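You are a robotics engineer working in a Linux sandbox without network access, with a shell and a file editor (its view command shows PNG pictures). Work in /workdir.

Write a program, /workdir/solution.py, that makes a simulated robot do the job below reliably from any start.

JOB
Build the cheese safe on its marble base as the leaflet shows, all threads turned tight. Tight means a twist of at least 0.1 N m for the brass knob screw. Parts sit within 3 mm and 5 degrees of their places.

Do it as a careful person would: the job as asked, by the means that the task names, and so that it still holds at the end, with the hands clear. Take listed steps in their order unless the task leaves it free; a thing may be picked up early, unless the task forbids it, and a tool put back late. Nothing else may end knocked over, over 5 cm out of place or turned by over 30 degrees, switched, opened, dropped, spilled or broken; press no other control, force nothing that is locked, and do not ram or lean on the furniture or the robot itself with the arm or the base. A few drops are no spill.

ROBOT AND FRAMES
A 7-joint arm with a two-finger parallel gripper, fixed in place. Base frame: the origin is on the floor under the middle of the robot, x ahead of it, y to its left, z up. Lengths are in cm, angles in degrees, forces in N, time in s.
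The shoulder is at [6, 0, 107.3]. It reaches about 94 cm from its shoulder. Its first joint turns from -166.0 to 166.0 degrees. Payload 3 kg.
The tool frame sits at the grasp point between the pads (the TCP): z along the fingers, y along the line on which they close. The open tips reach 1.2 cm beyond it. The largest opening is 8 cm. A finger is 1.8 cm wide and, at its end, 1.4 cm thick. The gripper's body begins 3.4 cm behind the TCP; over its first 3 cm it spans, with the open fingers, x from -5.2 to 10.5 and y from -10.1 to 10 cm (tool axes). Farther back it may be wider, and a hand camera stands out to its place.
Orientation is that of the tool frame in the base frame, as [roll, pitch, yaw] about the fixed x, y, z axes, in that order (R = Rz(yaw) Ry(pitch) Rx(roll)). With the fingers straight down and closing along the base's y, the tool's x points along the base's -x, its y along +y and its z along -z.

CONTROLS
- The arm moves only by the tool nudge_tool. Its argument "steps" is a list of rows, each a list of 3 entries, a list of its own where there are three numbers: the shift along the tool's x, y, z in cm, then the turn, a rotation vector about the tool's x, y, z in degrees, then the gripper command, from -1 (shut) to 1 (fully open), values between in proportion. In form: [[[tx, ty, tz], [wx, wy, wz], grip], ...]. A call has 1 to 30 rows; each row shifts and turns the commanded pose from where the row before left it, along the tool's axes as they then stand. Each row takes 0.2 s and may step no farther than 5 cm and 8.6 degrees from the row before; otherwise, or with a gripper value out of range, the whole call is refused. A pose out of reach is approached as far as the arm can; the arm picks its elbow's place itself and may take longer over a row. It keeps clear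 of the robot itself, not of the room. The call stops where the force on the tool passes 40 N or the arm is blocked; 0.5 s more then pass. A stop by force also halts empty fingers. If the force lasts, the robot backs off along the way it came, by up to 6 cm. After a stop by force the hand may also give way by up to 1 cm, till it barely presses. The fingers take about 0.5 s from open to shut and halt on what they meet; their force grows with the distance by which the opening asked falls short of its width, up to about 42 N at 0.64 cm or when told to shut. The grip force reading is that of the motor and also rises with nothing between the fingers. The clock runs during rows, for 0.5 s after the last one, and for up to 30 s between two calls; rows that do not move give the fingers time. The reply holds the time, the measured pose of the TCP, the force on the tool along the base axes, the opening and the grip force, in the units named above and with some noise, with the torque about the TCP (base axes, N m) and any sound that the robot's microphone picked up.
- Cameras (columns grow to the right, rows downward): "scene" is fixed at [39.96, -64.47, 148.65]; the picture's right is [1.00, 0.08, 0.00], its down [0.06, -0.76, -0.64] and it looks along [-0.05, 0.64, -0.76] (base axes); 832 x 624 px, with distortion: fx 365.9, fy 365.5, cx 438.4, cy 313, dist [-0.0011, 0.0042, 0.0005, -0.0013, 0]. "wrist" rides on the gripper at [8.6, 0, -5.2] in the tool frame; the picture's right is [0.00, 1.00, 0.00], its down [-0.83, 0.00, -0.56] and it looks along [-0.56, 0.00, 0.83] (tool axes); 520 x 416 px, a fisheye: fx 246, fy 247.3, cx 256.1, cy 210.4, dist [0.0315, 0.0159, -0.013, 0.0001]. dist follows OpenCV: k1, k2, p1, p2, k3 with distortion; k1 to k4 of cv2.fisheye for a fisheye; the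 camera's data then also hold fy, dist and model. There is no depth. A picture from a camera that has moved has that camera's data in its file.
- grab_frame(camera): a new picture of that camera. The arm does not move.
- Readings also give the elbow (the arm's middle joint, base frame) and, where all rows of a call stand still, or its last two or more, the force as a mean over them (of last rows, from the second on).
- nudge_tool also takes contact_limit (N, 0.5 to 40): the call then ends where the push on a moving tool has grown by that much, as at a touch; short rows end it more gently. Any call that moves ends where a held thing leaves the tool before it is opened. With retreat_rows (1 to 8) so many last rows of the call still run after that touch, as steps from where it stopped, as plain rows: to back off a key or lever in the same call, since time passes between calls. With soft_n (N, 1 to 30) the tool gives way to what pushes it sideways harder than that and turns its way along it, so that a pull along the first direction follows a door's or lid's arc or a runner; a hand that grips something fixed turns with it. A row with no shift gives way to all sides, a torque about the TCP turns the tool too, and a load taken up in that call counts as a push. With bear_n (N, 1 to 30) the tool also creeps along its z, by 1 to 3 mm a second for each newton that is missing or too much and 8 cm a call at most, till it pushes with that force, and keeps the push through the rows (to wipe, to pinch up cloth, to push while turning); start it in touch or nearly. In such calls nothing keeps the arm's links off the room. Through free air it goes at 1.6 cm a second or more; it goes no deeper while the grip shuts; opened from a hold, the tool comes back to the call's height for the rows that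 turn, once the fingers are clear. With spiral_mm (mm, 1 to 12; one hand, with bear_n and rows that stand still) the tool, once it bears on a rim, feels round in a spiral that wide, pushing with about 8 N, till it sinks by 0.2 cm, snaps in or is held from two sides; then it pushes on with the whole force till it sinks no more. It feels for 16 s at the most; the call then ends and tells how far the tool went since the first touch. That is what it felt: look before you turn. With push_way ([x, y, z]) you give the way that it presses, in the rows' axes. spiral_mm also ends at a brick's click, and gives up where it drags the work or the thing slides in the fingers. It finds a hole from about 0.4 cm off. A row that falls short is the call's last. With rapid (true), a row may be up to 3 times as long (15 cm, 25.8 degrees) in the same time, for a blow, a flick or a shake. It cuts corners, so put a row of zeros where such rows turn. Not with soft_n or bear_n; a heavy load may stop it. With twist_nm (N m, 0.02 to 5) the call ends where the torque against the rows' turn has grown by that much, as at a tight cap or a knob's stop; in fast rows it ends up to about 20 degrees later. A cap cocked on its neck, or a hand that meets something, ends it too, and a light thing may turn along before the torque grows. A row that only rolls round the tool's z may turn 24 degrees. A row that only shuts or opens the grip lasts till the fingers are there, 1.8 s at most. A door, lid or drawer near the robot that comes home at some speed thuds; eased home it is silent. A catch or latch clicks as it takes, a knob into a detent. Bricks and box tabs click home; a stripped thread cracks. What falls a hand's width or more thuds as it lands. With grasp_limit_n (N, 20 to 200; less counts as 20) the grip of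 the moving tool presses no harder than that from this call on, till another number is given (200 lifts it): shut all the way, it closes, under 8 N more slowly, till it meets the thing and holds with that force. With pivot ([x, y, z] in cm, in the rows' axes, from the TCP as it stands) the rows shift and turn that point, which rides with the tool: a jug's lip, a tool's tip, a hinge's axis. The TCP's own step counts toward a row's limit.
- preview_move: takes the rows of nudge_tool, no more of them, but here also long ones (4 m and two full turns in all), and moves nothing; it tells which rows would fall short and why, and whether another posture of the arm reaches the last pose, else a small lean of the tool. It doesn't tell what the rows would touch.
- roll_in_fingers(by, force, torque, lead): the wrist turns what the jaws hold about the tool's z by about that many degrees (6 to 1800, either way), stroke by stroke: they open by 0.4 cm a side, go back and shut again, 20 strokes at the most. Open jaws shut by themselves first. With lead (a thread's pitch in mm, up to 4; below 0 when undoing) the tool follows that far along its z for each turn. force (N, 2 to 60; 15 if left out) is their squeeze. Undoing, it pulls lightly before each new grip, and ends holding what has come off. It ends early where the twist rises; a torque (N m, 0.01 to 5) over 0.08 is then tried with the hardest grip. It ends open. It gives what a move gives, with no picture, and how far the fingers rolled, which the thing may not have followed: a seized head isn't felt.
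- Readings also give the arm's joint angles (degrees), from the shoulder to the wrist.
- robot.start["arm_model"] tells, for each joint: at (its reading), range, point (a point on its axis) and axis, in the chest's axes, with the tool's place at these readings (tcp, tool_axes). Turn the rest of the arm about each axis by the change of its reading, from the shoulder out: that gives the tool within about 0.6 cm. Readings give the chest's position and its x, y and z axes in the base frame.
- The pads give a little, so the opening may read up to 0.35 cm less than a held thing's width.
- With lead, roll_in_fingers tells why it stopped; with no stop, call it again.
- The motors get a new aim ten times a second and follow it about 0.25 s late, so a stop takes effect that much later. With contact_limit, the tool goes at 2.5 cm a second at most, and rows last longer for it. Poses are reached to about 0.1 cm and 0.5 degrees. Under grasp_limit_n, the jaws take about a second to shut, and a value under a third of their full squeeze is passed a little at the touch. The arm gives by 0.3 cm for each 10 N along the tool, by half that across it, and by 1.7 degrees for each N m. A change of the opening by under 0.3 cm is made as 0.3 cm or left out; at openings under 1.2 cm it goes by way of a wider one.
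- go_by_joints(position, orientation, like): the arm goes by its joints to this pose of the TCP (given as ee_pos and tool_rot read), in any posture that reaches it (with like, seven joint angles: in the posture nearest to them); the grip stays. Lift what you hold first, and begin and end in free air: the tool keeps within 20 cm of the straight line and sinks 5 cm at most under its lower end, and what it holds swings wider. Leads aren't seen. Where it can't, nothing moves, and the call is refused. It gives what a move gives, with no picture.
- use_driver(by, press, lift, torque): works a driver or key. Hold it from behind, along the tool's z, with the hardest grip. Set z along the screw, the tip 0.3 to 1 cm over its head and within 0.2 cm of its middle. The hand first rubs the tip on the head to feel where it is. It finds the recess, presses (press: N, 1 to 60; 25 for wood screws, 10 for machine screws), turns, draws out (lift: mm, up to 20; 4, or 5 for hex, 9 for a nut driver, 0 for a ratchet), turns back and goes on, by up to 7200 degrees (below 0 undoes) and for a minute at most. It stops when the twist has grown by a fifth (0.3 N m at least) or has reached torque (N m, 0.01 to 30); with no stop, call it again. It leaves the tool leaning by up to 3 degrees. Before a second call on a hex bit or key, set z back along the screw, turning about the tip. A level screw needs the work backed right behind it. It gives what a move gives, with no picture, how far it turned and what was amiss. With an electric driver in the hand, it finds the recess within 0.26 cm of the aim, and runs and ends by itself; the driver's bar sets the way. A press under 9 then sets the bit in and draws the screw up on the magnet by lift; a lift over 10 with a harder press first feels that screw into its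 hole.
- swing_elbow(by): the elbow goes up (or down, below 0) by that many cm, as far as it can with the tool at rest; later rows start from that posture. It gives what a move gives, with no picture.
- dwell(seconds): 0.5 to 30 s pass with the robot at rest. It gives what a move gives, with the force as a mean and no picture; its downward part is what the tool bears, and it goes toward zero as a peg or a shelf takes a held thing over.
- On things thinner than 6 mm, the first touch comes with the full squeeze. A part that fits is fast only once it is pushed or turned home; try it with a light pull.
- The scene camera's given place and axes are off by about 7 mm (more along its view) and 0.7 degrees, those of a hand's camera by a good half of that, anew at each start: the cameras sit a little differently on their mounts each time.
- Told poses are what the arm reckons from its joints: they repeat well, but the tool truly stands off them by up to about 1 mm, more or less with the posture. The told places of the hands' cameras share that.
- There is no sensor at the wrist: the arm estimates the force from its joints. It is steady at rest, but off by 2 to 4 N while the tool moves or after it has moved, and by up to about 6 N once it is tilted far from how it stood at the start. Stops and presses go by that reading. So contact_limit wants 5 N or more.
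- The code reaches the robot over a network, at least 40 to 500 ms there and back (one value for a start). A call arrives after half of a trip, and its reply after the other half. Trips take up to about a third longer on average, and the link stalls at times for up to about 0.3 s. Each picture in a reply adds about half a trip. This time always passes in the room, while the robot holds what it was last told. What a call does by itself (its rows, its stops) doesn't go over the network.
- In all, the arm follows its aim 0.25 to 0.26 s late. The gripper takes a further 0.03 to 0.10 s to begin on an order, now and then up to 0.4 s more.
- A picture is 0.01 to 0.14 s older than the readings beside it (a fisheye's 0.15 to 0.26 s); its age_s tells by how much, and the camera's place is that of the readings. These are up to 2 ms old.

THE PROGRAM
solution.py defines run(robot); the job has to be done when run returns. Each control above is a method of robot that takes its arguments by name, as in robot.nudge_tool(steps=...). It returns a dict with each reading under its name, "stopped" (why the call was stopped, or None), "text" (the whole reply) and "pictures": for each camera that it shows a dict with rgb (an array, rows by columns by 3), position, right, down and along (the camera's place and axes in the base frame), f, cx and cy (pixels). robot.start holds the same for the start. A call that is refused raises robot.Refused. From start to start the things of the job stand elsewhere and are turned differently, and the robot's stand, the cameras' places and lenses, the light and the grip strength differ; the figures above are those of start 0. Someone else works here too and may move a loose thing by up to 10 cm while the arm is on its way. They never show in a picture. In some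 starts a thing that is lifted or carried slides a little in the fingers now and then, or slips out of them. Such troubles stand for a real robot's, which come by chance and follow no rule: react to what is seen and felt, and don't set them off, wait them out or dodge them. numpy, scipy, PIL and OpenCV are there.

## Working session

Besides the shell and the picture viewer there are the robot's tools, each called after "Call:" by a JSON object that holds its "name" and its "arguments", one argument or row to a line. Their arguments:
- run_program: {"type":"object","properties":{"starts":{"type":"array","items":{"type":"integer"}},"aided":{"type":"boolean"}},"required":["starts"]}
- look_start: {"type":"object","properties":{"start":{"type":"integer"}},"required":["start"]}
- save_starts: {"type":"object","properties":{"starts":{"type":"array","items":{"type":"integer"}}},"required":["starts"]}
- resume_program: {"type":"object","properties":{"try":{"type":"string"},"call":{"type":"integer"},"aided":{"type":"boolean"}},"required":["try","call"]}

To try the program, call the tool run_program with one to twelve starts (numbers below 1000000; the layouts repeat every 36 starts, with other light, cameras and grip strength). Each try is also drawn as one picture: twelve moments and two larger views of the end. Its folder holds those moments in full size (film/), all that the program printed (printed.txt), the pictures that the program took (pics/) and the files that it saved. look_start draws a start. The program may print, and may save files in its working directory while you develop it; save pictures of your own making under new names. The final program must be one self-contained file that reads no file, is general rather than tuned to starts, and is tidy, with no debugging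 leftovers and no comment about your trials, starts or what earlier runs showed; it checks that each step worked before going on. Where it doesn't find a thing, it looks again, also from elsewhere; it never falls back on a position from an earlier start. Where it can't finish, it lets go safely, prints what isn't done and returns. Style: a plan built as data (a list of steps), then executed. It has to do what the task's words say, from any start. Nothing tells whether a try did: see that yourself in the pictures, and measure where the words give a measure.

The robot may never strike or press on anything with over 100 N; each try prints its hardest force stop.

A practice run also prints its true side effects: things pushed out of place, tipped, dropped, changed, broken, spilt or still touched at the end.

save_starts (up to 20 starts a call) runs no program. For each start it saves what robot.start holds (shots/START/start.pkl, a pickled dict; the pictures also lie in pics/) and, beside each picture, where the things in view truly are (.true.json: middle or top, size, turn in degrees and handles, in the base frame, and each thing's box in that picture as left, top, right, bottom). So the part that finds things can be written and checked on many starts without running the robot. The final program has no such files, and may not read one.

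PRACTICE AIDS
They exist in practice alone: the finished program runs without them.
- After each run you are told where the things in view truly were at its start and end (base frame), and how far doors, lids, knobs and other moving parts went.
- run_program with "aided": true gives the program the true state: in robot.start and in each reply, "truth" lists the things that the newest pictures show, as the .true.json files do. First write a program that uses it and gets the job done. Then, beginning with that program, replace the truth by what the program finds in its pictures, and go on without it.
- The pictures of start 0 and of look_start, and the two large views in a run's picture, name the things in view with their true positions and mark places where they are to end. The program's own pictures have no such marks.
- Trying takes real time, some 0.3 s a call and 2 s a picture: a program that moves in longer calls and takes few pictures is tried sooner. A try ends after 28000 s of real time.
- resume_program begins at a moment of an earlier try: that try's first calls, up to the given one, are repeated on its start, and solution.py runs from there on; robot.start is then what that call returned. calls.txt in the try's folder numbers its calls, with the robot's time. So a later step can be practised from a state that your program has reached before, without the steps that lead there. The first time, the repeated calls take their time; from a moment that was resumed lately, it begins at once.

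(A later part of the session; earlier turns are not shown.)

```bash
cd /workdir; cat src/h_hands.py
```

```text
# ---------------------------------------------------------------------------------- handling

class Handling(NamedTuple):
    """How a kind of part is held."""
    height: float       # of the grasp point over the foot of the standing part
    ledge: float        # of the surface under the fingertips over that foot
    width: float        # that the fingers read when they hold it
    opening: float      # of the fingers as they come in
    yaws: range         # the hand's possible headings in the part's frame
    tilts: tuple        # the hand's possible tilts
    play: tuple         # how much the part may shift and turn in the fingers, in the tool's axes
    pinches: tuple      # the heights at which it can be taken when it has fallen over


ANY_YAW, ANY_TILT = range(0, 360, 10), (0, 10, 15, -10, -15, -20, -24, -28, -32, -36, -40, -45)
ROUND_PLAY = (0.3, 0.1, 0.05, 0.5, 1, 0)
HANDLING = {
    "sleeve": Handling(3.3, 0.0, 2.3, 4.0, ANY_YAW, ANY_TILT, ROUND_PLAY, (2.1, 3.3)),
    "shelf": Handling(2.1, 0.6, 2.7, 4.4, ANY_YAW, ANY_TILT, ROUND_PLAY, ()),
    "post": Handling(10.5, 0.0, 2.17, 3.6, range(0, 360, 90), (0,), (0.2, 0.1, 0.04, 0.7, 1, 1), (8, 10.5, 6, 3)),
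    "panel": Handling(9.8, 0.0, 0.55, 2.2, range(180, 181), (0,), (0.2, 0.03, 0.04, 0.3, 0.7, 0.3), (9.2,)),
    "roof": Handling(2.55, ROOF_PLATE, 4.27, 6.4, ANY_YAW, ANY_TILT, (0.2, 0.1, 0.04, 0.3, 0.7, 1), ()),
    "knob": Handling(1.6, 0.0, 3.3, 5.0, ANY_YAW, ANY_TILT, ROUND_PLAY, (0.9,)),
    "screw": Handling(2.75, 1.3, 0.9, 2.4, range(0, 360, 5), (10, -10), (0.15, 0.05, 0.03, 0, 0, 0), (1.45, 0.6)),
    "driver": Handling(17.7, 0.0, 3.15, 5.0, range(90, 360, 180), (0,), (0.1, 0.05, 0.04, 0.7, 1, 0), (16.5, 18)),
}
# The turns that leave a part as it was.
SYMMETRIES = {"sleeve": [UPSIDE_DOWN], "post": [UPSIDE_DOWN], "panel": [turn(180 * axis) for axis in (X, Y, Z)]}
# Where on the pads a fallen part may be pinched, in the tool's frame.
PADS = [np.array([x, 0, z]) for x in (0, -0.35, 0.35, -0.62, 0.62) for z in (0, 0.45, 0.75, 0.92)]
HOLDER_HIGH = {"stand": SLAB, "rack": RACK_HIGH, "block": BLOCK_HIGH}
STEEPEST = np.cos(np.radians(72))
SLID_IN_FINGERS = grid(x=(1.0, 0.1), z=(2.0, 0.1), ry=(10, 1)) - (0, 0, 1.5, 0, 0, 0)
SPUN_IN_FINGERS = grid(x=(0.45, 0.15), z=(0.72, 0.12), ry=(7.5, 1.5), rz=(10, 1)) - (0, 0, 0.6, 0, 0, 0)
LEANT_IN_HOLE = grid(rx=(5, 0.4), ry=(5, 0.4))
# Sideways offsets that are tried in turn when a part does not go in.
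OFFSETS = [0.1 * np.array([x, y, 0]) for x, y in ((0, 0), (0, 0), (0, 1), (0, -1), (1, 0), (-1, 0), (1, 1), (-1, -1),
                                                  (1, -1), (-1, 1), (0, 2), (0, -2), (2, 0), (-2, 0))]


class Seat(NamedTuple):
    """Where a part can be put. A lift is the part's height over that place."""
    carrier: Thing      # None for the table
    place: Pose
    mouth: float        # the lift at which it enters
    drop: float = 0.0   # the highest lift at which it may be let go

    def pose(self, lift=0.0):
        return (self.carrier.pose @ self.place if self.carrier else self.place).raised(lift)

    def lift_of(self, part):
        return part.pose.p[2] - self.pose().p[2]

    def turned(self, step):
        """The seat with the part turned about its axis by each multiple of the step."""
        return [self._replace(place=self.place @ Pose(R=turn(yaw * Z))) for yaw in range(0, 360, step)]


def poses_of(part):
    """Poses that describe a part equally well: upright ones if there are any, else with a level y axis if it is round."""
    poses = [turned_about_middle(part.shape, part.pose, R) for R in [np.eye(3)] + SYMMETRIES.get(part.kind, [])]
    if any(pose.lean < 15 for pose in poses) or part.kind not in ROUND + ("screw",):
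        return [pose for pose in poses if pose.lean < 15] or poses
    return [pose @ Pose(R=turn((heading(pose.R[2]) + spin) * Z))
            for pose in poses for spin in ((0,) if pose.lean < 170 else (0, 30, 60))]


def grasps_of(kind, pose):
    """The ways to hold a part that is at a pose, each as a cost and the tool's pose in the part's frame."""
    rule = HANDLING[kind]
    if pose.lean < 15 or not rule.pinches:
        for tilt in rule.tilts:
            tips = TIP * np.cos(np.radians(tilt)) + FINGER_HALF * np.sin(np.radians(abs(tilt)))
            for yaw in rule.yaws:
                yield 0.006 * abs(tilt), Pose(max(rule.height, rule.ledge + tips + 0.12) * Z, pointing(yaw, tilt))
        return
    for yaw in range(0, 360, 180 if kind == "panel" else 90):
        for R in (pointing(yaw, tilt) for tilt in range(-180, 180, 5)):
            _, slope, down = -pose.R[2] @ R
            for rank, height in enumerate(rule.pinches) if down > STEEPEST and abs(slope) < 0.72 else ():
                for pad in PADS:
                    yield 0.4 * (1 - down) + 0.05 * rank + 0.2 * pad @ pad, Pose(height * Z - R @ pad, R)


class Hands:
    """Taking parts and putting them in."""

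    def __init__(self, bench):
        self.arm, self.bench = bench.arm, bench
        self.goals = self.bound_for = None      # the seats that the part in hand may go to, and the chosen one
        self.mishaps = 0                        # since that part was taken

    @property
    def held(self):
        return next(iter(self.bench.load(self.arm)), None)

    def see(self, thing, station):
        """Looks at a thing from over a station, and finds it again if it was moved."""
        for _ in range(3):
            view = self.bench.look_from(station())
            if self.bench.confirm(thing.ground, view):
                return view
            self.bench.find_again(thing.ground)
        raise Trouble(f"the {thing.ground.kind} could not be measured")

    # Choosing a grasp

    def tip_gap(self, tool, opening, others):
        """How far the fingertips stay from the table and from the other things."""
        tips = tool([(x, y, TIP) for x, y in rectangle(2 * FINGER_HALF, opening) + rectangle(2 * FINGER_HALF, opening + 2.8)])
        return min(tips[:, 2].min() - self.bench.table_z, -others.depths(tips).max())

    def ease(self, tools, opening, others, floor=-np.inf):
        """How comfortably the arm takes the poses: 1 with room to spare, below 0 where it can't.

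        It looks no further once the result is below the floor.
        """
        def measures():
            for tool in tools:
                yield min(spare_reach(tool) / 1.3, room_over(tool, opening, self.bench.table_z))
                yield spare_roll(tool) / 12
            yield 4 * self.tip_gap(tools[0], opening, others)
            for tool in tools + [within_reach(tools[-1].raised(7))]:
                yield clearance(tool, opening, others.cloud) / 1.5

        ease = 1.0
        for measure in measures():
            ease = min(ease, measure)
            if ease < floor:
                break
        return ease

    def approach(self, part, tool):
        """From where the hand comes in to a grasp."""
        if part.kind == "screw" and not part.fallen:
            return tool.shifted(3 * part.carrier.pose.R @ -Y + 2 * Z)
        return tool.varied([0, 0, -4.5, 0, 0, 0])

    def best_seat(self, part, grasp, seats, others, floor=-np.inf):
        """The easiest of the seats to reach with a grasp, with its ease; None if all are below the floor."""
        best = floor, None
        for seat in seats:
            up = seat.place.R[2] @ grasp.R
            if -up[2] > STEEPEST - 0.1 and abs(up[1]) < 0.2:
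                tools = [seat.pose(lift) @ grasp for lift in (seat.drop, seat.mouth + 0.5)]
                cost = 0.0002 * abs(wrist_roll(tools[0]))
                ease = self.ease(tools, HANDLING[part.kind].opening, others, best[0] + cost) - cost
                best = max(best, (ease, seat), key=lambda entry: entry[0])
        return best

    def best_grasp(self, part, seats, least):
        """The best way to take a part to one of the seats: its ease, the part's pose and the grasp from that pose."""
        opening, others = HANDLING[part.kind].opening, self.bench.surroundings(part)
        in_holder = part.kind == "screw" and not part.fallen
        beside = self.bench.surroundings(part, part.carrier) if in_holder else others
        ups = np.array([seat.place.R[2] for seat in seats])
        options = [(cost + 0.0002 * abs(wrist_roll(pose @ grasp)), pose, grasp) for pose in poses_of(part)
                   for cost, grasp in grasps_of(part.kind, pose) if (-ups @ grasp.R[:, 2]).max() > STEEPEST]
        merit, best = -np.inf, (least, None, None)
        for cost, pose, grasp in sorted(options, key=lambda option: option[0]):
            tool, floor = pose @ grasp, max(least, merit + cost)
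            if floor > 0.98:
                break
            ease = self.ease([tool, self.approach(part, tool)], opening, beside, floor)
            if pose.lean >= 15 and HANDLING[part.kind].pinches and ease > floor:
                ease = min(ease, clearance(grasp, opening, part.shape.cloud) / 0.6)
            if ease > floor:
                ease = min(ease, self.best_seat(part, grasp, seats, others, floor)[0])
            if ease > floor:
                merit, best = ease - cost, (ease, pose, grasp)
        return best

    def rests(self, part):
        """Where a part can be set down upright."""
        if part.kind in ("panel", "screw", "driver"):
            return part.home.turned(180 if part.kind == "panel" else 30)
        return [seat for spot in self.bench.free_spots(part) for seat in Seat(None, Pose(spot), 0.7).turned(30)]

    def beds(self, part):
        """Where a fallen part can be laid down so that a slanting hand gets at its top."""
        others, rule, beds = self.bench.surroundings(part), HANDLING[part.kind], []
        for spot in self.bench.free_spots(part) if rule.pinches and part.kind != "panel" else ():
            for yaw in range(0, 360, 30):
                R = turn(yaw * Z) @ turn(90 * Y)
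                bed = Pose(spot - R @ part.shape.middle + part.shape.cloud[:, 0].max() * Z, R)
                tools = [Pose(bed(rule.pinches[0] * Z) + 2 * Z, pointing(yaw + flip, tilt))
                         for flip, tilt in ((180, 40), (0, -50))]
                if max(self.ease([tool], rule.opening, others, 0.6) for tool in tools) > 0.6:
                    beds += Seat(None, bed, 0.7).turned(90)
        return beds

    def plan(self, part, seats):
        """A grasp and the seats that it serves: the given ones, or else places from which to take the part anew."""
        over = part.fallen and 15 < part.pose.lean < (165 if part.kind in SYMMETRIES else 181)
        choices = [lambda: [] if over and part.kind == "post" else seats]
        if part.fallen:
            choices += [lambda: self.rests(part), lambda: self.beds(part) if over else []]
        for least in (0.2, 0.0) if part.fallen else (-0.4,):
            for goals in (choice() for choice in choices):
                _, pose, grasp = self.best_grasp(part, goals, least) if goals else (least, None, None)
                if grasp:
                    dbg("grasp", part.kind, "yaw", hand_yaw(grasp.R), "tilt", tilt_of(grasp), (_, tilt_of(pose @ grasp), pose.lean), grasp.p, "to", goals[0].carrier and goals[0].carrier.kind, goals[0].place.lean)
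                    part.pose, self.goals = pose, goals
                    return grasp
        raise Trouble(f"the hand cannot get at the {part.kind} or at its place")

    # Taking a part

    def come_near(self, part, seats):
        """Brings the open hand close to a part, measuring it on the way, and returns the grasp."""
        arm, bench, rule = self.arm, self.bench, HANDLING[part.kind]
        arm.grip(rule.opening if part.kind == "screw" else min(OPEN, rule.opening + 2))
        for _ in range(4):
            grasp, planned = self.plan(part, seats), part.pose
            views = [self.see(part, lambda: self.approach(part, part.pose @ grasp))]
            if planned.gap(part.pose)[0] < 1.0 and planned.gap(part.pose)[1] < 10:
                arm.creep(self.approach(part, part.pose @ grasp))
                views.append(arm.picture())
                if bench.confirm(part.ground, views[-1], 0.2):
                    if part.colours is None:
                        bench.learn_colours(part, views)
                    return grasp
        raise Trouble(f"the {part.kind} could not be measured")

    def pick(self, part, seats):
        """Takes a part in such a way that it can go into one of the seats, or come nearer to that."""
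        arm, rule, holder = self.arm, HANDLING[part.kind], part.carrier
        grasp = self.come_near(part, seats)
        tool = part.pose @ grasp
        before = self.approach(part, tool)
        arm.grip(rule.opening)
        arm.move(before)
        if self.tip_gap(tool, rule.opening, self.bench.surroundings(part)) < (0.4 if part.kind == "screw" else 0.2):
            arm.creep(tool.raised(0.5))
            if arm.feel(tool.raised(-0.75), pace=0.1):
                raise Trouble(f"the fingers did not meet what the {part.kind} rests on")
            arm.move(arm.aim.raised(0.1))
        else:
            arm.creep(tool)
        arm.grip(0)
        dbg("width", part.kind, arm.width)
        if not rule.width - (0.5 if part.fallen else 0.25) < arm.width < rule.width + 0.25:
            arm.grip(rule.opening)
            arm.creep(before)
            if part.fallen:
                part.lost = True
            raise Trouble(f"the fingers missed the {part.kind}")
        if holder and not part.home:
            part.home = Seat(holder, part.place, HOLDER_HIGH[holder.kind] - part.place.p[2])
        # The shutting fingers centre the part between them and square it up.
        miss = tool.inverse() @ arm.pose
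        part.place = (grasp @ Pose(miss.p * (1, 0, 1), turn(turn_of(miss.R) * Y))).inverse()
        part.carrier, self.bound_for, self.mishaps = arm, None, 0
        if holder or part.fallen:
            arm.lift(part.home.mouth + 0.9 if holder else 2)
        if part.kind == "screw" and holder:
            arm.creep(arm.aim.shifted(before.p - tool.p), 15)

    def measure_hold(self, part, view):
        """Measures how a part sits in the fingers."""
        if self.arm.width < 0.25:
            raise Trouble(f"the {part.kind} is no longer in the fingers")
        view.blockers, grasp, cloud = [], part.place.inverse(), part.shape.cloud
        odd = part.fallen and tilt_of(grasp) > 16
        shape = (FALLEN_SHAPES if odd else HELD_SHAPES)[part.kind]
        play = (0.15, 0.04, 0.15, 0.5, 2, 0) if odd else HANDLING[part.kind].play
        pinch = part.pose(np.clip(grasp.p[2], 0.2, cloud[:, 2].max() - 0.2) * Z)
        level = Pose(pinch, turn((heading(view.tool.R[:, 1]) - 90) * Z))
        if part.kind == "screw":
            fit = fit_pose([view], shape, part.pose, play, level, reaches=(3, 2, 1.5))
        else:
            overlap = part.pose(cloud)[:, 2].max() - view.tool.p[2] + 1.5
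            fit = fit_pose([view], shape, part.pose, play, level, SLID_IN_FINGERS[SLID_IN_FINGERS[:, 2] > -overlap])
        if part.kind == "roof" and fit.quality < 0.8:
            fit = fit_pose([view], shape, part.pose, (0.1, 0.1, 0.1, 0.3, 0.7, 1), level, SPUN_IN_FINGERS)
        dbg_fit(part.kind, [view], shape, part.pose, fit, "held")
        if fit.quality > 0.45:
            part.pose = fit.pose

    # Putting it in

    def lookout(self, part, carrier, tool):
        """A pose near the tool's from which the carrier shows past the part in the fingers."""
        view, shape, ahead = self.arm.last_view, self.bench.outline_of(carrier), toward(hand_yaw(tool.R))

        def merit(pose):
            count = len(view.imagined(pose, [(part.shape, pose @ part.place)]).sight(shape, carrier.pose)[0])
            return min(count, 90) - norm(pose.p - tool.p)

        return max((within_reach(tool.shifted(by * ahead)) for by in range(3, 22, 2)), key=merit)

    def release_lift(self, part, seat):
        """The least lift at which the hand is still clear of what is around a seat."""
        others, opening, lift = self.bench.surroundings(part), HANDLING[part.kind].opening, seat.drop
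        while lift > 0.05 and self.ease([seat.pose(lift - 0.1) @ part.place.inverse()], opening, others, 0.45) > 0.45:
            lift -= 0.1
        return lift

    def insert(self, part):
        """Brings the held part over one of its goals, lowers it until it is in, and lets go."""
        arm, bench = self.arm, self.bench
        seat = self.bound_for = self.best_seat(part, part.place.inverse(), self.goals, bench.surroundings(part))[1]
        if seat is None:
            raise Trouble(f"the {part.kind} has turned in the fingers")
        carrier, in_sight = seat.carrier, seat.carrier and part.kind != "roof"

        def tool(lift, offset=np.zeros(3)):
            return seat.pose(lift).shifted(turn(seat.pose().yaw * Z) @ offset) @ part.place.inverse()

        if in_sight:
            view = self.see(carrier, lambda: tool(seat.mouth))
        else:
            if carrier:
                self.see(carrier, lambda: self.lookout(part, carrier, tool(seat.mouth + 6.8)))
            view = bench.look_from(tool(seat.mouth))
        self.measure_hold(part, view)
        bench.fly(tool(seat.mouth))
        arm.creep(tool(seat.mouth + 0.5))
        for offset in OFFSETS:
            view = arm.picture()
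            self.measure_hold(part, view)
            if in_sight and not bench.confirm(carrier, view, 0.15):
                raise Trouble(f"the {carrier.kind} is not under the {part.kind}")
            arm.move(tool(seat.mouth + 0.3, offset))
            if not arm.feel(tool(seat.mouth - 0.6, offset), 7, 0.15):
                dbg("stuck", part.kind, offset, seat.pose(seat.mouth).inverse()(part.pose.p))
                if not carrier:
                    return self.let_go(part, seat)
            if seat.lift_of(part) < seat.mouth - 0.42:
                release = self.release_lift(part, seat)
                arm.feel(tool(release if release > 0.05 else -0.35, offset), 9 if carrier else 6, 0.4 if carrier else 0.15)
                dbg("down", part.kind, offset, release, seat.lift_of(part) - release)
                if seat.lift_of(part) < release + 0.25 or not carrier:
                    return self.let_go(part, seat)
            arm.creep(arm.aim.raised(seat.mouth + 0.5 - seat.lift_of(part)), 20)
        raise Trouble(f"the {part.kind} does not go in")

    def let_go(self, part, seat):
        """Leaves a part in its seat. It counts as lost unless it is then seen there."""
        arm = self.arm
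        arm.grip(HANDLING[part.kind].opening)
        part.place, part.carrier, part.fallen = seat.place, seat.carrier, not seat.carrier
        arm.lift(6, 9)
        if part.fallen:
            arm.grip(OPEN)
            part.lost = not self.bench.examine(part)
        elif part.kind != "screw":
            part.lost = not self.sits(part, arm.picture())

    def sits(self, part, view):
        """Whether a picture shows a part at its place."""
        if part.kind == "screw":
            head = part.pose(np.c_[patch(0.4), np.full(len(patch(0.4)), SCREW_HIGH - 0.1)])
            sign = Clues([view], self.bench.scene(part), part).at(head).mean()
            dbg("screw colour", sign)
            return sign > 0.15
        if part.kind == "driver":
            return self.bench.fit(part, [view], (0.1, 0.1, 0.1, 0.7, 0.7, 0), frame=part.pose.raised(2),
                                  moves=LEANT_IN_HOLE).quality > 0.45
        fit = self.bench.fit(part, [view], (0.08, 0.08, 0.15, 0, 0, 0))
        return fit.quality > 0.5 and abs(fit.x[2]) < 0.3

    def transfer(self, part, seats):
        """Gets a part into one of the seats, by way of resting places where one grasp won't do."""
        for _ in range(5):
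            if part.lost:
                self.retrieve(part)
            if part.carrier is seats[0].carrier:
                return
            if part is not self.held:
                self.pick(part, seats)
            self.insert(part)
        raise Trouble(f"the {part.kind} did not get to its place")

    def touch(self, point, R):
        """The height over the table at which the shut fingertips meet something at a point."""
        arm, tool = self.arm, Pose(point + TIP * Z, R)
        arm.grip(0)
        arm.creep(tool.raised(1.5))
        arm.feel(tool.raised(-0.6), 7, 0.15)
        height = arm.pose.p[2] - TIP - self.bench.table_z
        arm.move(arm.aim.raised(2))
        return height

    # After a mishap

    def recover(self):
        """Gets the hand clear. A part that it still holds is kept the first time, and set down the next."""
        arm, part = self.arm, self.held
        arm.grip(0 if part else min(OPEN, max(arm.opening, arm.width + 1.5)))
        if part and arm.width < 0.25:
            part.hand_to(None)
            part.lost = True
        arm.lift(2.5, 20)
        self.mishaps += 1
        if self.held and self.mishaps > 1:
            self.set_down(part)

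    def set_down(self, part):
        self.goals = self.rests(part)
        self.insert(part)

    def retrieve(self, part):
        """Finds a part that got away: in its seat, back in its holder or wherever it fell."""
        arm, bench = self.arm, self.bench
        part.hand_to(None)
        fell = part.pose
        bench.fly(arm.aim)
        arm.grip(OPEN)
        for seat in (self.bound_for, part.home):
            if seat and seat.carrier and norm((seat.pose().p - fell.p)[:2]) < 3:
                view = self.see(seat.carrier, lambda: Pose(seat.pose().p, pointing(azimuth(fell.p))))
                part.place, part.carrier = seat.place, seat.carrier
                if self.sits(part, view):
                    part.lost = part.fallen = False
                    return
                part.place, part.carrier = fell, None
        bench.trace(part)

    # Bringing things within reach

    def make_way(self, holder, lack, most, *hold):
        """If lack() is above zero, slides a holder over free table, by so much at the most, to where it is not."""
        bench, was = self.bench, holder.pose
        if lack() <= 0:
            return
        cloud, half = bench.surroundings(holder, *bench.load(holder)).cloud, holder.shape.cloud[:, :2].max(0)

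        def merit(shift):
            beyond = [np.abs(was.shifted(share * shift).inverse()(cloud)[:, :2]) - half for share in (0.3, 0.65, 1)]
            corners = was.shifted(shift)([(x, y, 0) for x, y in rectangle(*2 * half)])
            room = min(1.5, min(map(bench.from_edge, corners)) + 1, *(b.max(1).min() for b in beyond))
            if room < 0:
                return -np.inf
            holder.pose = was.shifted(shift)
            return room - 0.1 * norm(shift) - 3 * max(lack() + 0.5, 0)

        shift = max([np.zeros(3)] + [length * toward(angle) for length in np.linspace(most / 9, most, 9)
                                     for angle in range(0, 360, 15)], key=merit)
        dbg("make way", holder.kind, shift, merit(shift), lack())
        holder.pose = was
        if not shift.any():
            raise Trouble(f"there is no room to slide the {holder.kind}")
        self.slide(holder, shift, *hold)

    def slide(self, holder, shift, grasps, width, *gripped):
        """Slides a holder over the table by one of the grasps, given in its frame."""
        arm, bench, opening = self.arm, self.bench, min(OPEN, width + 2)
        others = bench.surroundings(holder, *gripped)

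        def merit(grasp):
            tool = holder.pose @ grasp
            return (min(self.ease([tool], opening, others), spare_reach(tool.shifted(shift)))
                    - 0.002 * abs(wrist_roll(tool)) - 0.004 * tilt_of(tool))

        grasp = max(grasps, key=merit)
        dbg("slide", holder.kind, shift, merit(grasp), tilt_of(grasp))
        arm.grip(opening)
        self.see(holder, lambda: holder.pose @ grasp)
        arm.creep(within_reach((holder.pose @ grasp).raised(4), 0.3))
        arm.creep(holder.pose @ grasp)
        arm.grip(0)
        start = arm.pose.p
        if abs(arm.width - width) < 0.3:
            arm.feel(arm.aim.shifted(shift), 30, 0.25)
        arm.grip(opening)
        holder.pose = holder.pose.shifted((arm.pose.p - start) * (1, 1, 0))
        arm.lift(5, 9)
        self.see(holder, lambda: holder.pose @ grasp)
```

```bash
cd /workdir; cat src/i_job.py src/f_arm.py
```

```text
# --------------------------------------------------------------------------------------- job

KNOB_TOP = KNOB_SEAT + KNOB_HIGH
POST_TOP = SOCKET_FLOOR + POST_HIGH
# For the parts that go over the rod: the height of the foot at the end, and the farthest that it may drop.
ON_ROD = {"sleeve": (SLAB, 11), "shelf": (SLAB + SLEEVE_HIGH, 7), "roof": (ROOF_SEAT, 0), "knob": (KNOB_SEAT, 0.3)}
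TWIST = 0.35            # N m, for the knob screw
ROD_GRASPS = [Pose((ROD_TOP - 1.6) * Z, pointing(yaw, tilt)) for yaw in ANY_YAW for tilt in (0, 15, 30)]
BLOCK_GRASPS = [Pose((0, -4.3, 4.0), pointing(yaw, sign * tilt))
                for yaw, sign in ((90, 1), (-90, -1)) for tilt in range(0, 46, 5)]


def lack_of_reach(points):
    """By how much the farthest of the points is too far for a hand that points straight down."""
    return 0.4 - min(spare_reach(Pose(point, DOWN)) for point in points)


class Job:
    """The steps of the job. Each raises Trouble if it did not work, and can then be run again."""

    def __init__(self, robot):
        self.robot, self.arm = robot, Arm(robot)
        self.bench = Bench(self.arm)
        self.hands = Hands(self.bench)
        self.base = self.views = self.block_was = None

    def find_base(self):
        bench = self.bench
        self.views = bench.survey()
        bench.things, bench.table_z = [], table_height_of(self.views)
        bench.table_tint = table_tint_of(self.views, bench.table_z)
        chart = bench.chart(self.views)
        bench.table_top = chart.table_top()
        if not bench.discover("base", chart, rough=True):
            raise Trouble("the base was not found")
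        self.base = bench.one("base")
        if not bench.calibrate():
            raise Trouble("the base could not be measured")

    def find_parts(self):
        bench = self.bench
        chart = bench.chart(self.views or bench.survey(turned=-8))
        self.views = None
        missing = [kind for kind in LOOKS if not bench.all(kind) and not bench.discover(kind, chart)]
        if set(missing) - {"leaflet"}:
            raise Trouble("not found: " + ", ".join(missing))

    def slide_on(self, kind):
        """Puts a part over the rod; first slides the base aside if the rod is in the arm's way to it."""
        hands, part, (height, drop) = self.hands, self.bench.one(kind), ON_ROD[kind]
        seats = Seat(self.base, Pose(height * Z), ROD_TOP - height, drop).turned(90 if kind == "roof" else 30)
        if kind != "knob" and not (part.carrier or part.lost or part.fallen):
            hands.make_way(self.base, lambda: 0.1 - hands.best_grasp(part, seats, -1)[0], 12, ROD_GRASPS, 1.3)
        hands.transfer(part, seats)

    def bring_base_near(self):
        """Draws the base nearer by its rod if the hand could not get over its far side."""
        over = [SOCKET * toward(yaw) + (POST_TOP + PANEL_HIGH + 0.5) * Z for yaw in range(0, 360, 90)]
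        self.hands.make_way(self.base, lambda: lack_of_reach(self.base.pose(over)), 14, ROD_GRASPS, 1.3)

    def next_of(self, kind):
        """Of the parts of a kind that are not in the safe, one that is astray, or else the nearest."""
        return min((part for part in self.bench.all(kind) if part.lost or part.carrier is not self.base),
                   key=lambda part: (isinstance(part.carrier, Thing) and not part.lost, norm(part.pose.p - SHOULDER)))

    def views_round(self, thing):
        self.arm.grip(OPEN)
        return [self.hands.see(thing, lambda: Pose(thing.pose.p, pointing(azimuth(thing.pose.p) + yaw)))
                for yaw in (-35, 55, 145)]

    def read_grooves(self):
        """Finds which way each post's grooves face."""
        bench, stand = self.bench, self.bench.one("stand")
        views = self.views_round(stand)
        for post in bench.load(stand):
            fits = [bench.fit(post, views, (0.15, 0.15, 0.03, 0.5, 0.5, 2), post.pose @ Pose.upright((0, 0, 0), yaw))
                    for yaw in range(0, 360, 90)]
            post.pose = max(fits, key=lambda fit: fit.quality).pose

    def set_post(self, corner):
        x, y = corner
        place = Pose.upright((x, y, SOCKET_FLOOR), heading((-x, -y)) - 45)
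        self.hands.transfer(self.next_of("post"), [Seat(self.base, place, SLAB - SOCKET_FLOOR)])

    def measure_posts(self):
        views = self.views_round(self.base)
        for post in self.bench.all("post"):
            post.pose = self.bench.fit(post, views, (0.02, 0.02, 0.02, 0.5, 0.5, 1)).pose

    def bring_rack_near(self):
        """Draws the rack nearer by its nearest panel if the hand could not get at the farthest."""
        rack, rule, panel = self.bench.one("rack"), HANDLING["panel"], self.next_of("panel")
        tops = [(x, y, RACK_HIGH + rule.height + 0.9) for x, y in SLOTS]
        grasps = [panel.place @ Pose(rule.height * Z, pointing(yaw)) for yaw in (0, 180)]
        self.hands.make_way(rack, lambda: lack_of_reach(rack.pose(tops)), 4.5, grasps, rule.width, panel)

    def set_panel(self, side):
        tops = [min((post.place(POST_HIGH * Z) for post in self.bench.all("post")),
                    key=lambda top: norm(top[:2] - CORNERS[corner % 4])) for corner in (side, side + 1)]
        place = Pose.upright((*(tops[0] + tops[1])[:2] / 2, SLAB), heading(tops[1] - tops[0]))
        self.hands.transfer(self.next_of("panel"), Seat(self.base, place, POST_TOP - SLAB, 3).turned(180))

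    def bring_block_near(self):
        """Draws the screwdriver's block nearer if the hand could not lift the screwdriver out."""
        block, driver = self.bench.one("block"), self.bench.one("driver")
        lifted, was = [(HANDLING["driver"].height + BLOCK_HIGH + 0.4) * Z], block.pose
        if lack_of_reach(driver.pose(lifted)) > 0:
            self.block_was = self.block_was or was
            self.hands.make_way(block, lambda: lack_of_reach(driver.pose(lifted)), 9, BLOCK_GRASPS, 5.9)

    def push_block_back(self):
        block = self.bench.one("block")
        if self.block_was and norm(self.block_was.p - block.pose.p) > 2.5:
            self.hands.slide(block, (self.block_was.p - block.pose.p) * (1, 1, 0), BLOCK_GRASPS, 5.9)

    def set_screw(self):
        """Puts the screw into the knob, turns it down with the fingers and feels how high its head stands."""
        arm, hands, base, screw = self.arm, self.hands, self.base, self.bench.one("screw")
        hands.transfer(screw, Seat(base, Pose((KNOB_TOP - 0.9) * Z), 0.9, 0.4).turned(30))

        def tool():
            return Pose(base.pose((KNOB_TOP + 1.75) * Z), pointing(azimuth(base.pose.p) + 45))

        hands.see(base, tool)
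        arm.grip(2.2)
        arm.creep(tool().raised(3))
        self.bench.confirm(base, arm.picture(), 0.15)
        arm.move(tool().raised(3))
        arm.creep(tool())
        arm.grip(0)
        if arm.width < 0.25:
            screw.lost = True
            raise Trouble("the screw is not in the knob")
        for _ in range(3):
            arm.note(self.robot.roll_in_fingers(by=720, force=15, torque=0.06, lead=0.8))
            if arm.stopped:
                break
        arm.grip(2.2)
        arm.lift(4, 9)
        top = hands.touch(base.pose((KNOB_TOP + 0.4) * Z), tool().R) - KNOB_TOP
        dbg("screw top", top)
        screw.lost = top < 0.15
        if not 0.15 < top < 0.65:
            raise Trouble("the screw did not run in")
        screw.place = Pose((KNOB_TOP - 1.3) * Z)

    def take_driver(self):
        """Takes the screwdriver from its block, along its axis."""
        arm, bench, hands, driver = self.arm, self.bench, self.hands, self.bench.one("driver")
        if driver.home:
            hands.transfer(driver, hands.rests(driver))
        arm.grip(OPEN)
        views = []
        for yaw in (0, 90):
            R = min((pointing(driver.pose.yaw + yaw + flip) for flip in (0, 180)),
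                    key=lambda R: abs(wrist_roll(Pose(driver.pose.p, R)) - 45))
            views.append(hands.see(driver, lambda: Pose(driver.pose.p - 2 * toward(hand_yaw(R)), R)))
        home = driver.home or Seat(driver.carrier, driver.place, BLOCK_HIGH - driver.place.p[2], 0.5)
        driver.pose = bench.fit(driver, views, (0.1, 0.1, 0.05, 0.7, 0.7, 0), frame=driver.pose.raised(2),
                                moves=LEANT_IN_HOLE).pose
        driver.home = home
        hands.pick(driver, home.turned(180))

    def tighten(self):
        arm, bench, hands, base, driver = self.arm, self.bench, self.hands, self.base, self.bench.one("driver")
        rule = HANDLING["driver"]
        self.take_driver()

        def tool(offset=np.zeros(3)):
            R = pointing(azimuth(base.pose.p) + 45)
            return Pose(base.pose(offset + (KNOB_TOP + 1.0) * Z) - R @ driver.place.p, R)

        def check_hold(view):
            hands.measure_hold(driver, view)
            if arm.width < rule.width - 0.3 or tilt_of(driver.place) > 3:
                raise Trouble("the screwdriver has shifted in the fingers")

        check_hold(hands.see(base, tool))
        for offset in OFFSETS[:6]:
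            arm.creep(tool())
            view = arm.picture()
            check_hold(view)
            bench.confirm(base, view, 0.15)
            arm.move(tool(offset))
            reply = self.robot.use_driver(by=720, press=10, lift=4, torque=TWIST)
            arm.note(reply)
            depth = driver.pose.p[2] - base.pose.p[2] - KNOB_TOP
            dbg("driven", reply.get("turned"), arm.stopped, depth)
            arm.move(arm.aim.raised(1.5))
            if "twist" in (reply["stopped"] or "") and depth < 0.15:
                return
        raise Trouble("the screw did not come tight")

    def return_driver(self):
        driver = self.bench.one("driver")
        self.hands.transfer(driver, self.hands.rests(driver))

    def withdraw(self):
        """Sets down what the hand still holds, and takes the hand up and away."""
        arm, part = self.arm, self.hands.held
        if part:
            spot = next(self.bench.free_spots(part))
            self.bench.fly(Pose(spot, arm.aim.R))
            arm.feel(arm.aim.raised(spot[2] - part.pose(part.shape.cloud)[:, 2].min() - 1), 7, 0.3)
            arm.grip(HANDLING[part.kind].opening)
            part.hand_to(None)
        self.bench.fly(arm.aim)


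PLAN = ([("find the base", Job.find_base), ("find the parts", Job.find_parts),
         ("slide the sleeve over the rod", Job.slide_on, "sleeve"),
         ("slide the shelf over the rod", Job.slide_on, "shelf"),
         ("bring the base within reach", Job.bring_base_near),
         ("see how the posts are turned", Job.read_grooves)]
        + [(f"set post {i + 1}", Job.set_post, corner) for i, corner in enumerate(CORNERS)]
        + [("measure the posts", Job.measure_posts), ("bring the panels within reach", Job.bring_rack_near)]
        + [(f"slide in panel {side + 1}", Job.set_panel, side) for side in range(4)]
        + [("put on the roof", Job.slide_on, "roof"), ("put on the knob", Job.slide_on, "knob"),
           ("bring the screwdriver within reach", Job.bring_block_near),
           ("run the screw into the knob", Job.set_screw), ("tighten the screw", Job.tighten),
           ("put the screwdriver back", Job.return_driver), ("push its block back", Job.push_block_back),
           ("take the hand away", Job.withdraw)])


def attempt(job, name, step, *arguments):
    """Runs a step until it has worked, five times at the most; tells whether it did."""
    dbg_step(job, name)
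    for count in range(5):
        try:
            if count:
                job.hands.recover()
            step(job, *arguments)
            return True
        except (Trouble, job.robot.Refused) as trouble:
            print(f"{name}: {trouble}")
            dbg("TROUBLE", name, trouble)
    return False


def run(robot):
    job = Job(robot)
    for index, entry in enumerate(PLAN):
        if not attempt(job, *entry):
            attempt(job, *PLAN[-1])
            print("Not done: " + "; ".join(name for name, *_ in PLAN[index:-1]) + ".")
            return
    print("The cheese safe is built.")

# --------------------------------------------------------------------------------------- arm

SHOULDER = np.array([6.0, 0.0, 107.3])
UPPER_ARM, FOREARM, HAND_LONG, WRIST_OFFSET, LINK_RADIUS = 32.65, 39.25, 20.7, 8.8, 5.8
DOWN = np.diag([-1.0, 1.0, -1.0])
OPEN, TIP, FINGER_HALF = 8.0, 1.2, 0.9
HAND_BOXES = np.array([[(-2.4, -10.4, -10), (2.4, 10.4, -3.4)],      # palm
                       [(0, -1.5, -10), (10.5, 1.5, -4.8)],          # camera
                       [(-5.3, -3.0, -10), (0, 3.0, -4.5)],          # its counterpart
                       [(-3.7, -10.2, -16), (3.7, 0, -10)]])         # the lug on the flange


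class Trouble(Exception):
    """A step did not go as planned."""


def azimuth(p):
    return heading(p - SHOULDER)


def around(distance, angle, z):
    """The point at that distance and azimuth from the shoulder, and at that height."""
    return SHOULDER * (1, 1, 0) + distance * toward(angle) + z * Z


def pointing(yaw, tilt=0.0):
    """Fingers down with the camera behind the given heading, then tipped toward that heading."""
    return turn(yaw * Z) @ DOWN @ turn(-tilt * Y)


def hand_yaw(R):
    return heading(-(swing(R[:, 2], -Z) @ R)[:, 0])


def tilt_of(tool):
    return angle_between(tool.R[:, 2], -Z)


def wrist_of(tool):
    """Where the wrist joint sits for a pose of the tool."""
    along = tool.R[:, 2]
    back = tool.p - HAND_LONG * along
    out = back - SHOULDER
    return back - WRIST_OFFSET * unit(out - along * (out @ along))


def elbow_of(wrist):
    """Where the elbow sits when it is at its highest."""
    span, out = min(norm(wrist - SHOULDER), UPPER_ARM + FOREARM), unit(wrist - SHOULDER)
    ahead = (span ** 2 + UPPER_ARM ** 2 - FOREARM ** 2) / (2 * span)
    return SHOULDER + ahead * out + np.sqrt(max(UPPER_ARM ** 2 - ahead ** 2, 0)) * unit(Z - out[2] * out)


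def spare_reach(tool):
    return UPPER_ARM + FOREARM - norm(wrist_of(tool) - SHOULDER)


def wrist_roll(tool):
    """The hand's heading relative to the arm, unwrapped about the middle of the last joint's range."""
    return wrap(hand_yaw(tool.R) - azimuth(tool.p) - 45) + 45


def spare_roll(tool):
    return 164 - abs(wrist_roll(tool) - 45) - 0.6 * max(0.0, tilt_of(tool) - 15)


def within_reach(tool, spare=1.2):
    """The pose, drawn toward the robot as far as the arm's length asks."""
    for _ in range(3):
        tool = tool.shifted(-max(0.0, spare - spare_reach(tool)) * toward(azimuth(tool.p)))
    return tool


def finger_boxes(opening):
    inner = opening / 2
    return np.array([[(-half, a, low), (half, b, high)]
                     for half, thick, low, high in ((FINGER_HALF, 1.4, -TIP, TIP), (1.1, 2.7, -3.4, -TIP))
                     for a, b in ((inner, inner + thick), (-inner - thick, -inner))])


def hand_cloud(opening):
    hand = Shape()
    for low, high in np.concatenate([HAND_BOXES, finger_boxes(opening)]):
        hand.block(low, high)
    return hand.cloud


def room_over(tool, opening, level):
    """How far the hand and the wrist stay over a level. The fingers' gap counts fourfold."""
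    body, fingers = (tool.p[2] + (boxes * tool.R[2]).min(1).sum(1).min() - level
                     for boxes in (HAND_BOXES, finger_boxes(opening)))
    return min(body, 4 * fingers, wrist_of(tool)[2] - LINK_RADIUS - 1 - level)


def clearance(tool, opening, cloud):
    """How far the hand and the forearm stay from the points. The fingers' gap counts fourfold."""
    cloud = cloud[np.abs(cloud[:, :2] - tool.p[:2]).max(1) < 35]
    if not len(cloud):
        return 20.0
    local = tool.inverse()(cloud)

    def gap(beyond):
        return (np.linalg.norm(np.maximum(beyond, 0), axis=1) + np.minimum(beyond.max(1), 0)).min(initial=20)

    close = local[np.abs(local).max(1) < 9]
    gaps = [gap(np.maximum(low - local, local - high)) for low, high in HAND_BOXES]
    gaps += [4 * gap(np.maximum(low - close, close - high)) for low, high in finger_boxes(opening)]
    gaps.append(gap(np.c_[np.hypot(local[:, 0], local[:, 1]) - 5.3, np.abs(local[:, 2] + 18.5) - 8.7]))

    wrist = wrist_of(tool)
    elbow = elbow_of(wrist)
    fork = wrist + 7.5 * unit(np.cross(wrist - elbow, tool.R[:, 2]))
    for a, b in ((wrist, elbow), (fork, elbow), (wrist, fork)):
        share = np.clip((cloud - a) @ (b - a) / norm(b - a) ** 2, 0, 1)
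        gaps.append(np.linalg.norm(cloud - a - share[:, None] * (b - a), axis=1).min() - LINK_RADIUS)
    return min(gaps)


def eased(length, pace, first, last):
    """Shares of a way, in steps that grow from first to pace and shrink again to last."""
    rising, falling = [], []
    while sum(rising) + sum(falling) < length or not falling:
        up, down = min(pace, first * 1.8 ** len(rising)), min(pace, last * 1.8 ** len(falling))
        if down <= up or not falling:
            falling.append(down)
        else:
            rising.append(up)
    steps = np.array(rising + falling[::-1])
    return np.cumsum(steps) / steps.sum()


def station_of(pose):
    """A pose of the tool as numbers that can be blended: its place, its heading and its tilt."""
    yaw = hand_yaw(pose.R)
    return np.r_[pose.p, yaw, turn_of(pointing(yaw).T @ pose.R)]


def pose_at(station):
    return Pose(station[:3], pointing(station[3]) @ turn(station[4:]))


def through(stations, pace):
    """Poses along the way through the stations, at most a pace apart, with a soft start and end."""
    legs = np.diff(stations, axis=0)
    turns = np.abs(legs[:, 3]) + np.linalg.norm(legs[:, 4:], axis=1)
    marks = np.r_[0, np.cumsum(np.maximum(np.linalg.norm(legs[:, :3], axis=1), turns * pace / 7.5) + 1e-6)]
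    stops = marks[-1] * eased(marks[-1], pace, min(0.7, pace), min(0.3, pace))
    return [pose_at(station) for station in np.array([np.interp(stops, marks, c) for c in np.transpose(stations)]).T]


def straight(start, end, pace):
    a, b = station_of(start), station_of(end)
    b[3] = a[3] + wrap(b[3] - a[3])
    return through([a, b], pace)


class Arm:
    """The robot's controls in terms of poses."""

    def __init__(self, robot):
        self.robot, self.opening, self.last_view = robot, OPEN, None
        self.note(robot.start)
        self.told_mount = self.mount = self.pose.inverse() @ told_camera(robot.start["pictures"]["wrist"])

    def note(self, reply, aim=None, pressing=False):
        """Takes over a reply. The aim is the commanded pose, which the arm follows in small jumps."""
        self.pose = Pose(reply["ee_pos"],
                         Rotation.from_euler("xyz", reply["tool_rot"], degrees=True).as_matrix())
        self.width, self.stopped = reply["width"], reply["stopped"]
        self.last_joint, self.elbow = reply["joint angles"][6], reply["elbow"]
        if aim is None or self.stopped:
            self.aim = self.pose
        elif pressing:
            self.aim = aim
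        else:
            self.aim = Pose(self.pose.p + np.clip(aim.p - self.pose.p, -0.08, 0.08),
                            turn(np.clip(turn_of(aim.R @ self.pose.R.T), -0.33, 0.33)) @ self.pose.R)
        dbg_reply(reply)

    def follow(self, path, pressing=False, **options):
        """Goes through the poses and then rests; tells whether it got to the end."""
        poses = [self.aim] + list(path)
        poses += [poses[-1]] * 3
        for i in range(0, len(poses) - 1, 30):
            batch = poses[i:i + 31]
            steps = [a.inverse() @ b for a, b in zip(batch, batch[1:])]
            rows = [[s.p.tolist(), turn_of(s.R).tolist(), 2 * self.opening / OPEN - 1] for s in steps]
            self.note(self.robot.nudge_tool(steps=rows, **options), batch[-1], pressing)
            if "left the tool" in (self.stopped or ""):
                raise Trouble("it slipped out of the fingers")
            if self.stopped:
                return False
        return True

    def go(self, path, **options):
        """A move that expects to meet nothing."""
        if not self.follow(path, **options):
            raise Trouble(f"the arm was stopped ({self.stopped})")

    def move(self, goal, pace=2.0):
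        self.go(straight(self.aim, goal, pace))

    def creep(self, goal, limit=9.0):
        """A slow move among things that expects to meet nothing."""
        spare = min(1.2, spare_reach(self.aim), spare_reach(goal))
        self.go([within_reach(pose, spare) for pose in straight(self.aim, goal, 1.5)], contact_limit=limit)

    def feel(self, goal, limit=6.0, pace=0.2):
        """A slow straight move that ends at a touch; tells whether it got to the goal."""
        return self.follow(straight(self.aim, goal, pace), pressing=True, contact_limit=limit)

    def stations_to(self, goal):
        """The present station and the goal's, turned the way round that the last joint can go."""
        a, b = station_of(self.aim), station_of(goal)
        rolled = wrap(wrist_roll(self.aim) + self.last_joint) - self.last_joint
        b[3] = a[3] + wrist_roll(goal) + azimuth(goal.p) - rolled - azimuth(self.aim.p)
        return a, b

    def raise_elbow(self):
        """Brings the elbow back up if it has swivelled aside."""
        sag = elbow_of(wrist_of(self.pose))[2] - self.elbow[2]
        if sag > 4 and tilt_of(self.pose) < 30:
            dbg("elbow", sag)
            self.note(self.robot.swing_elbow(by=sag), self.aim)

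    def lift(self, by, limit=15.0):
        self.creep(within_reach(self.aim.raised(by), 0.3), limit)

    def grip(self, opening):
        self.opening = float(np.clip(opening, 0, OPEN))
        self.follow([], pressing=True)

    def picture(self):
        picture = self.robot.grab_frame(camera="wrist")["pictures"]["wrist"]
        self.pose = Pose(self.pose.p, told_camera(picture).R @ self.told_mount.R.T)
        self.last_view = View(picture, self.pose, self.width, self.mount)
        return self.last_view
```

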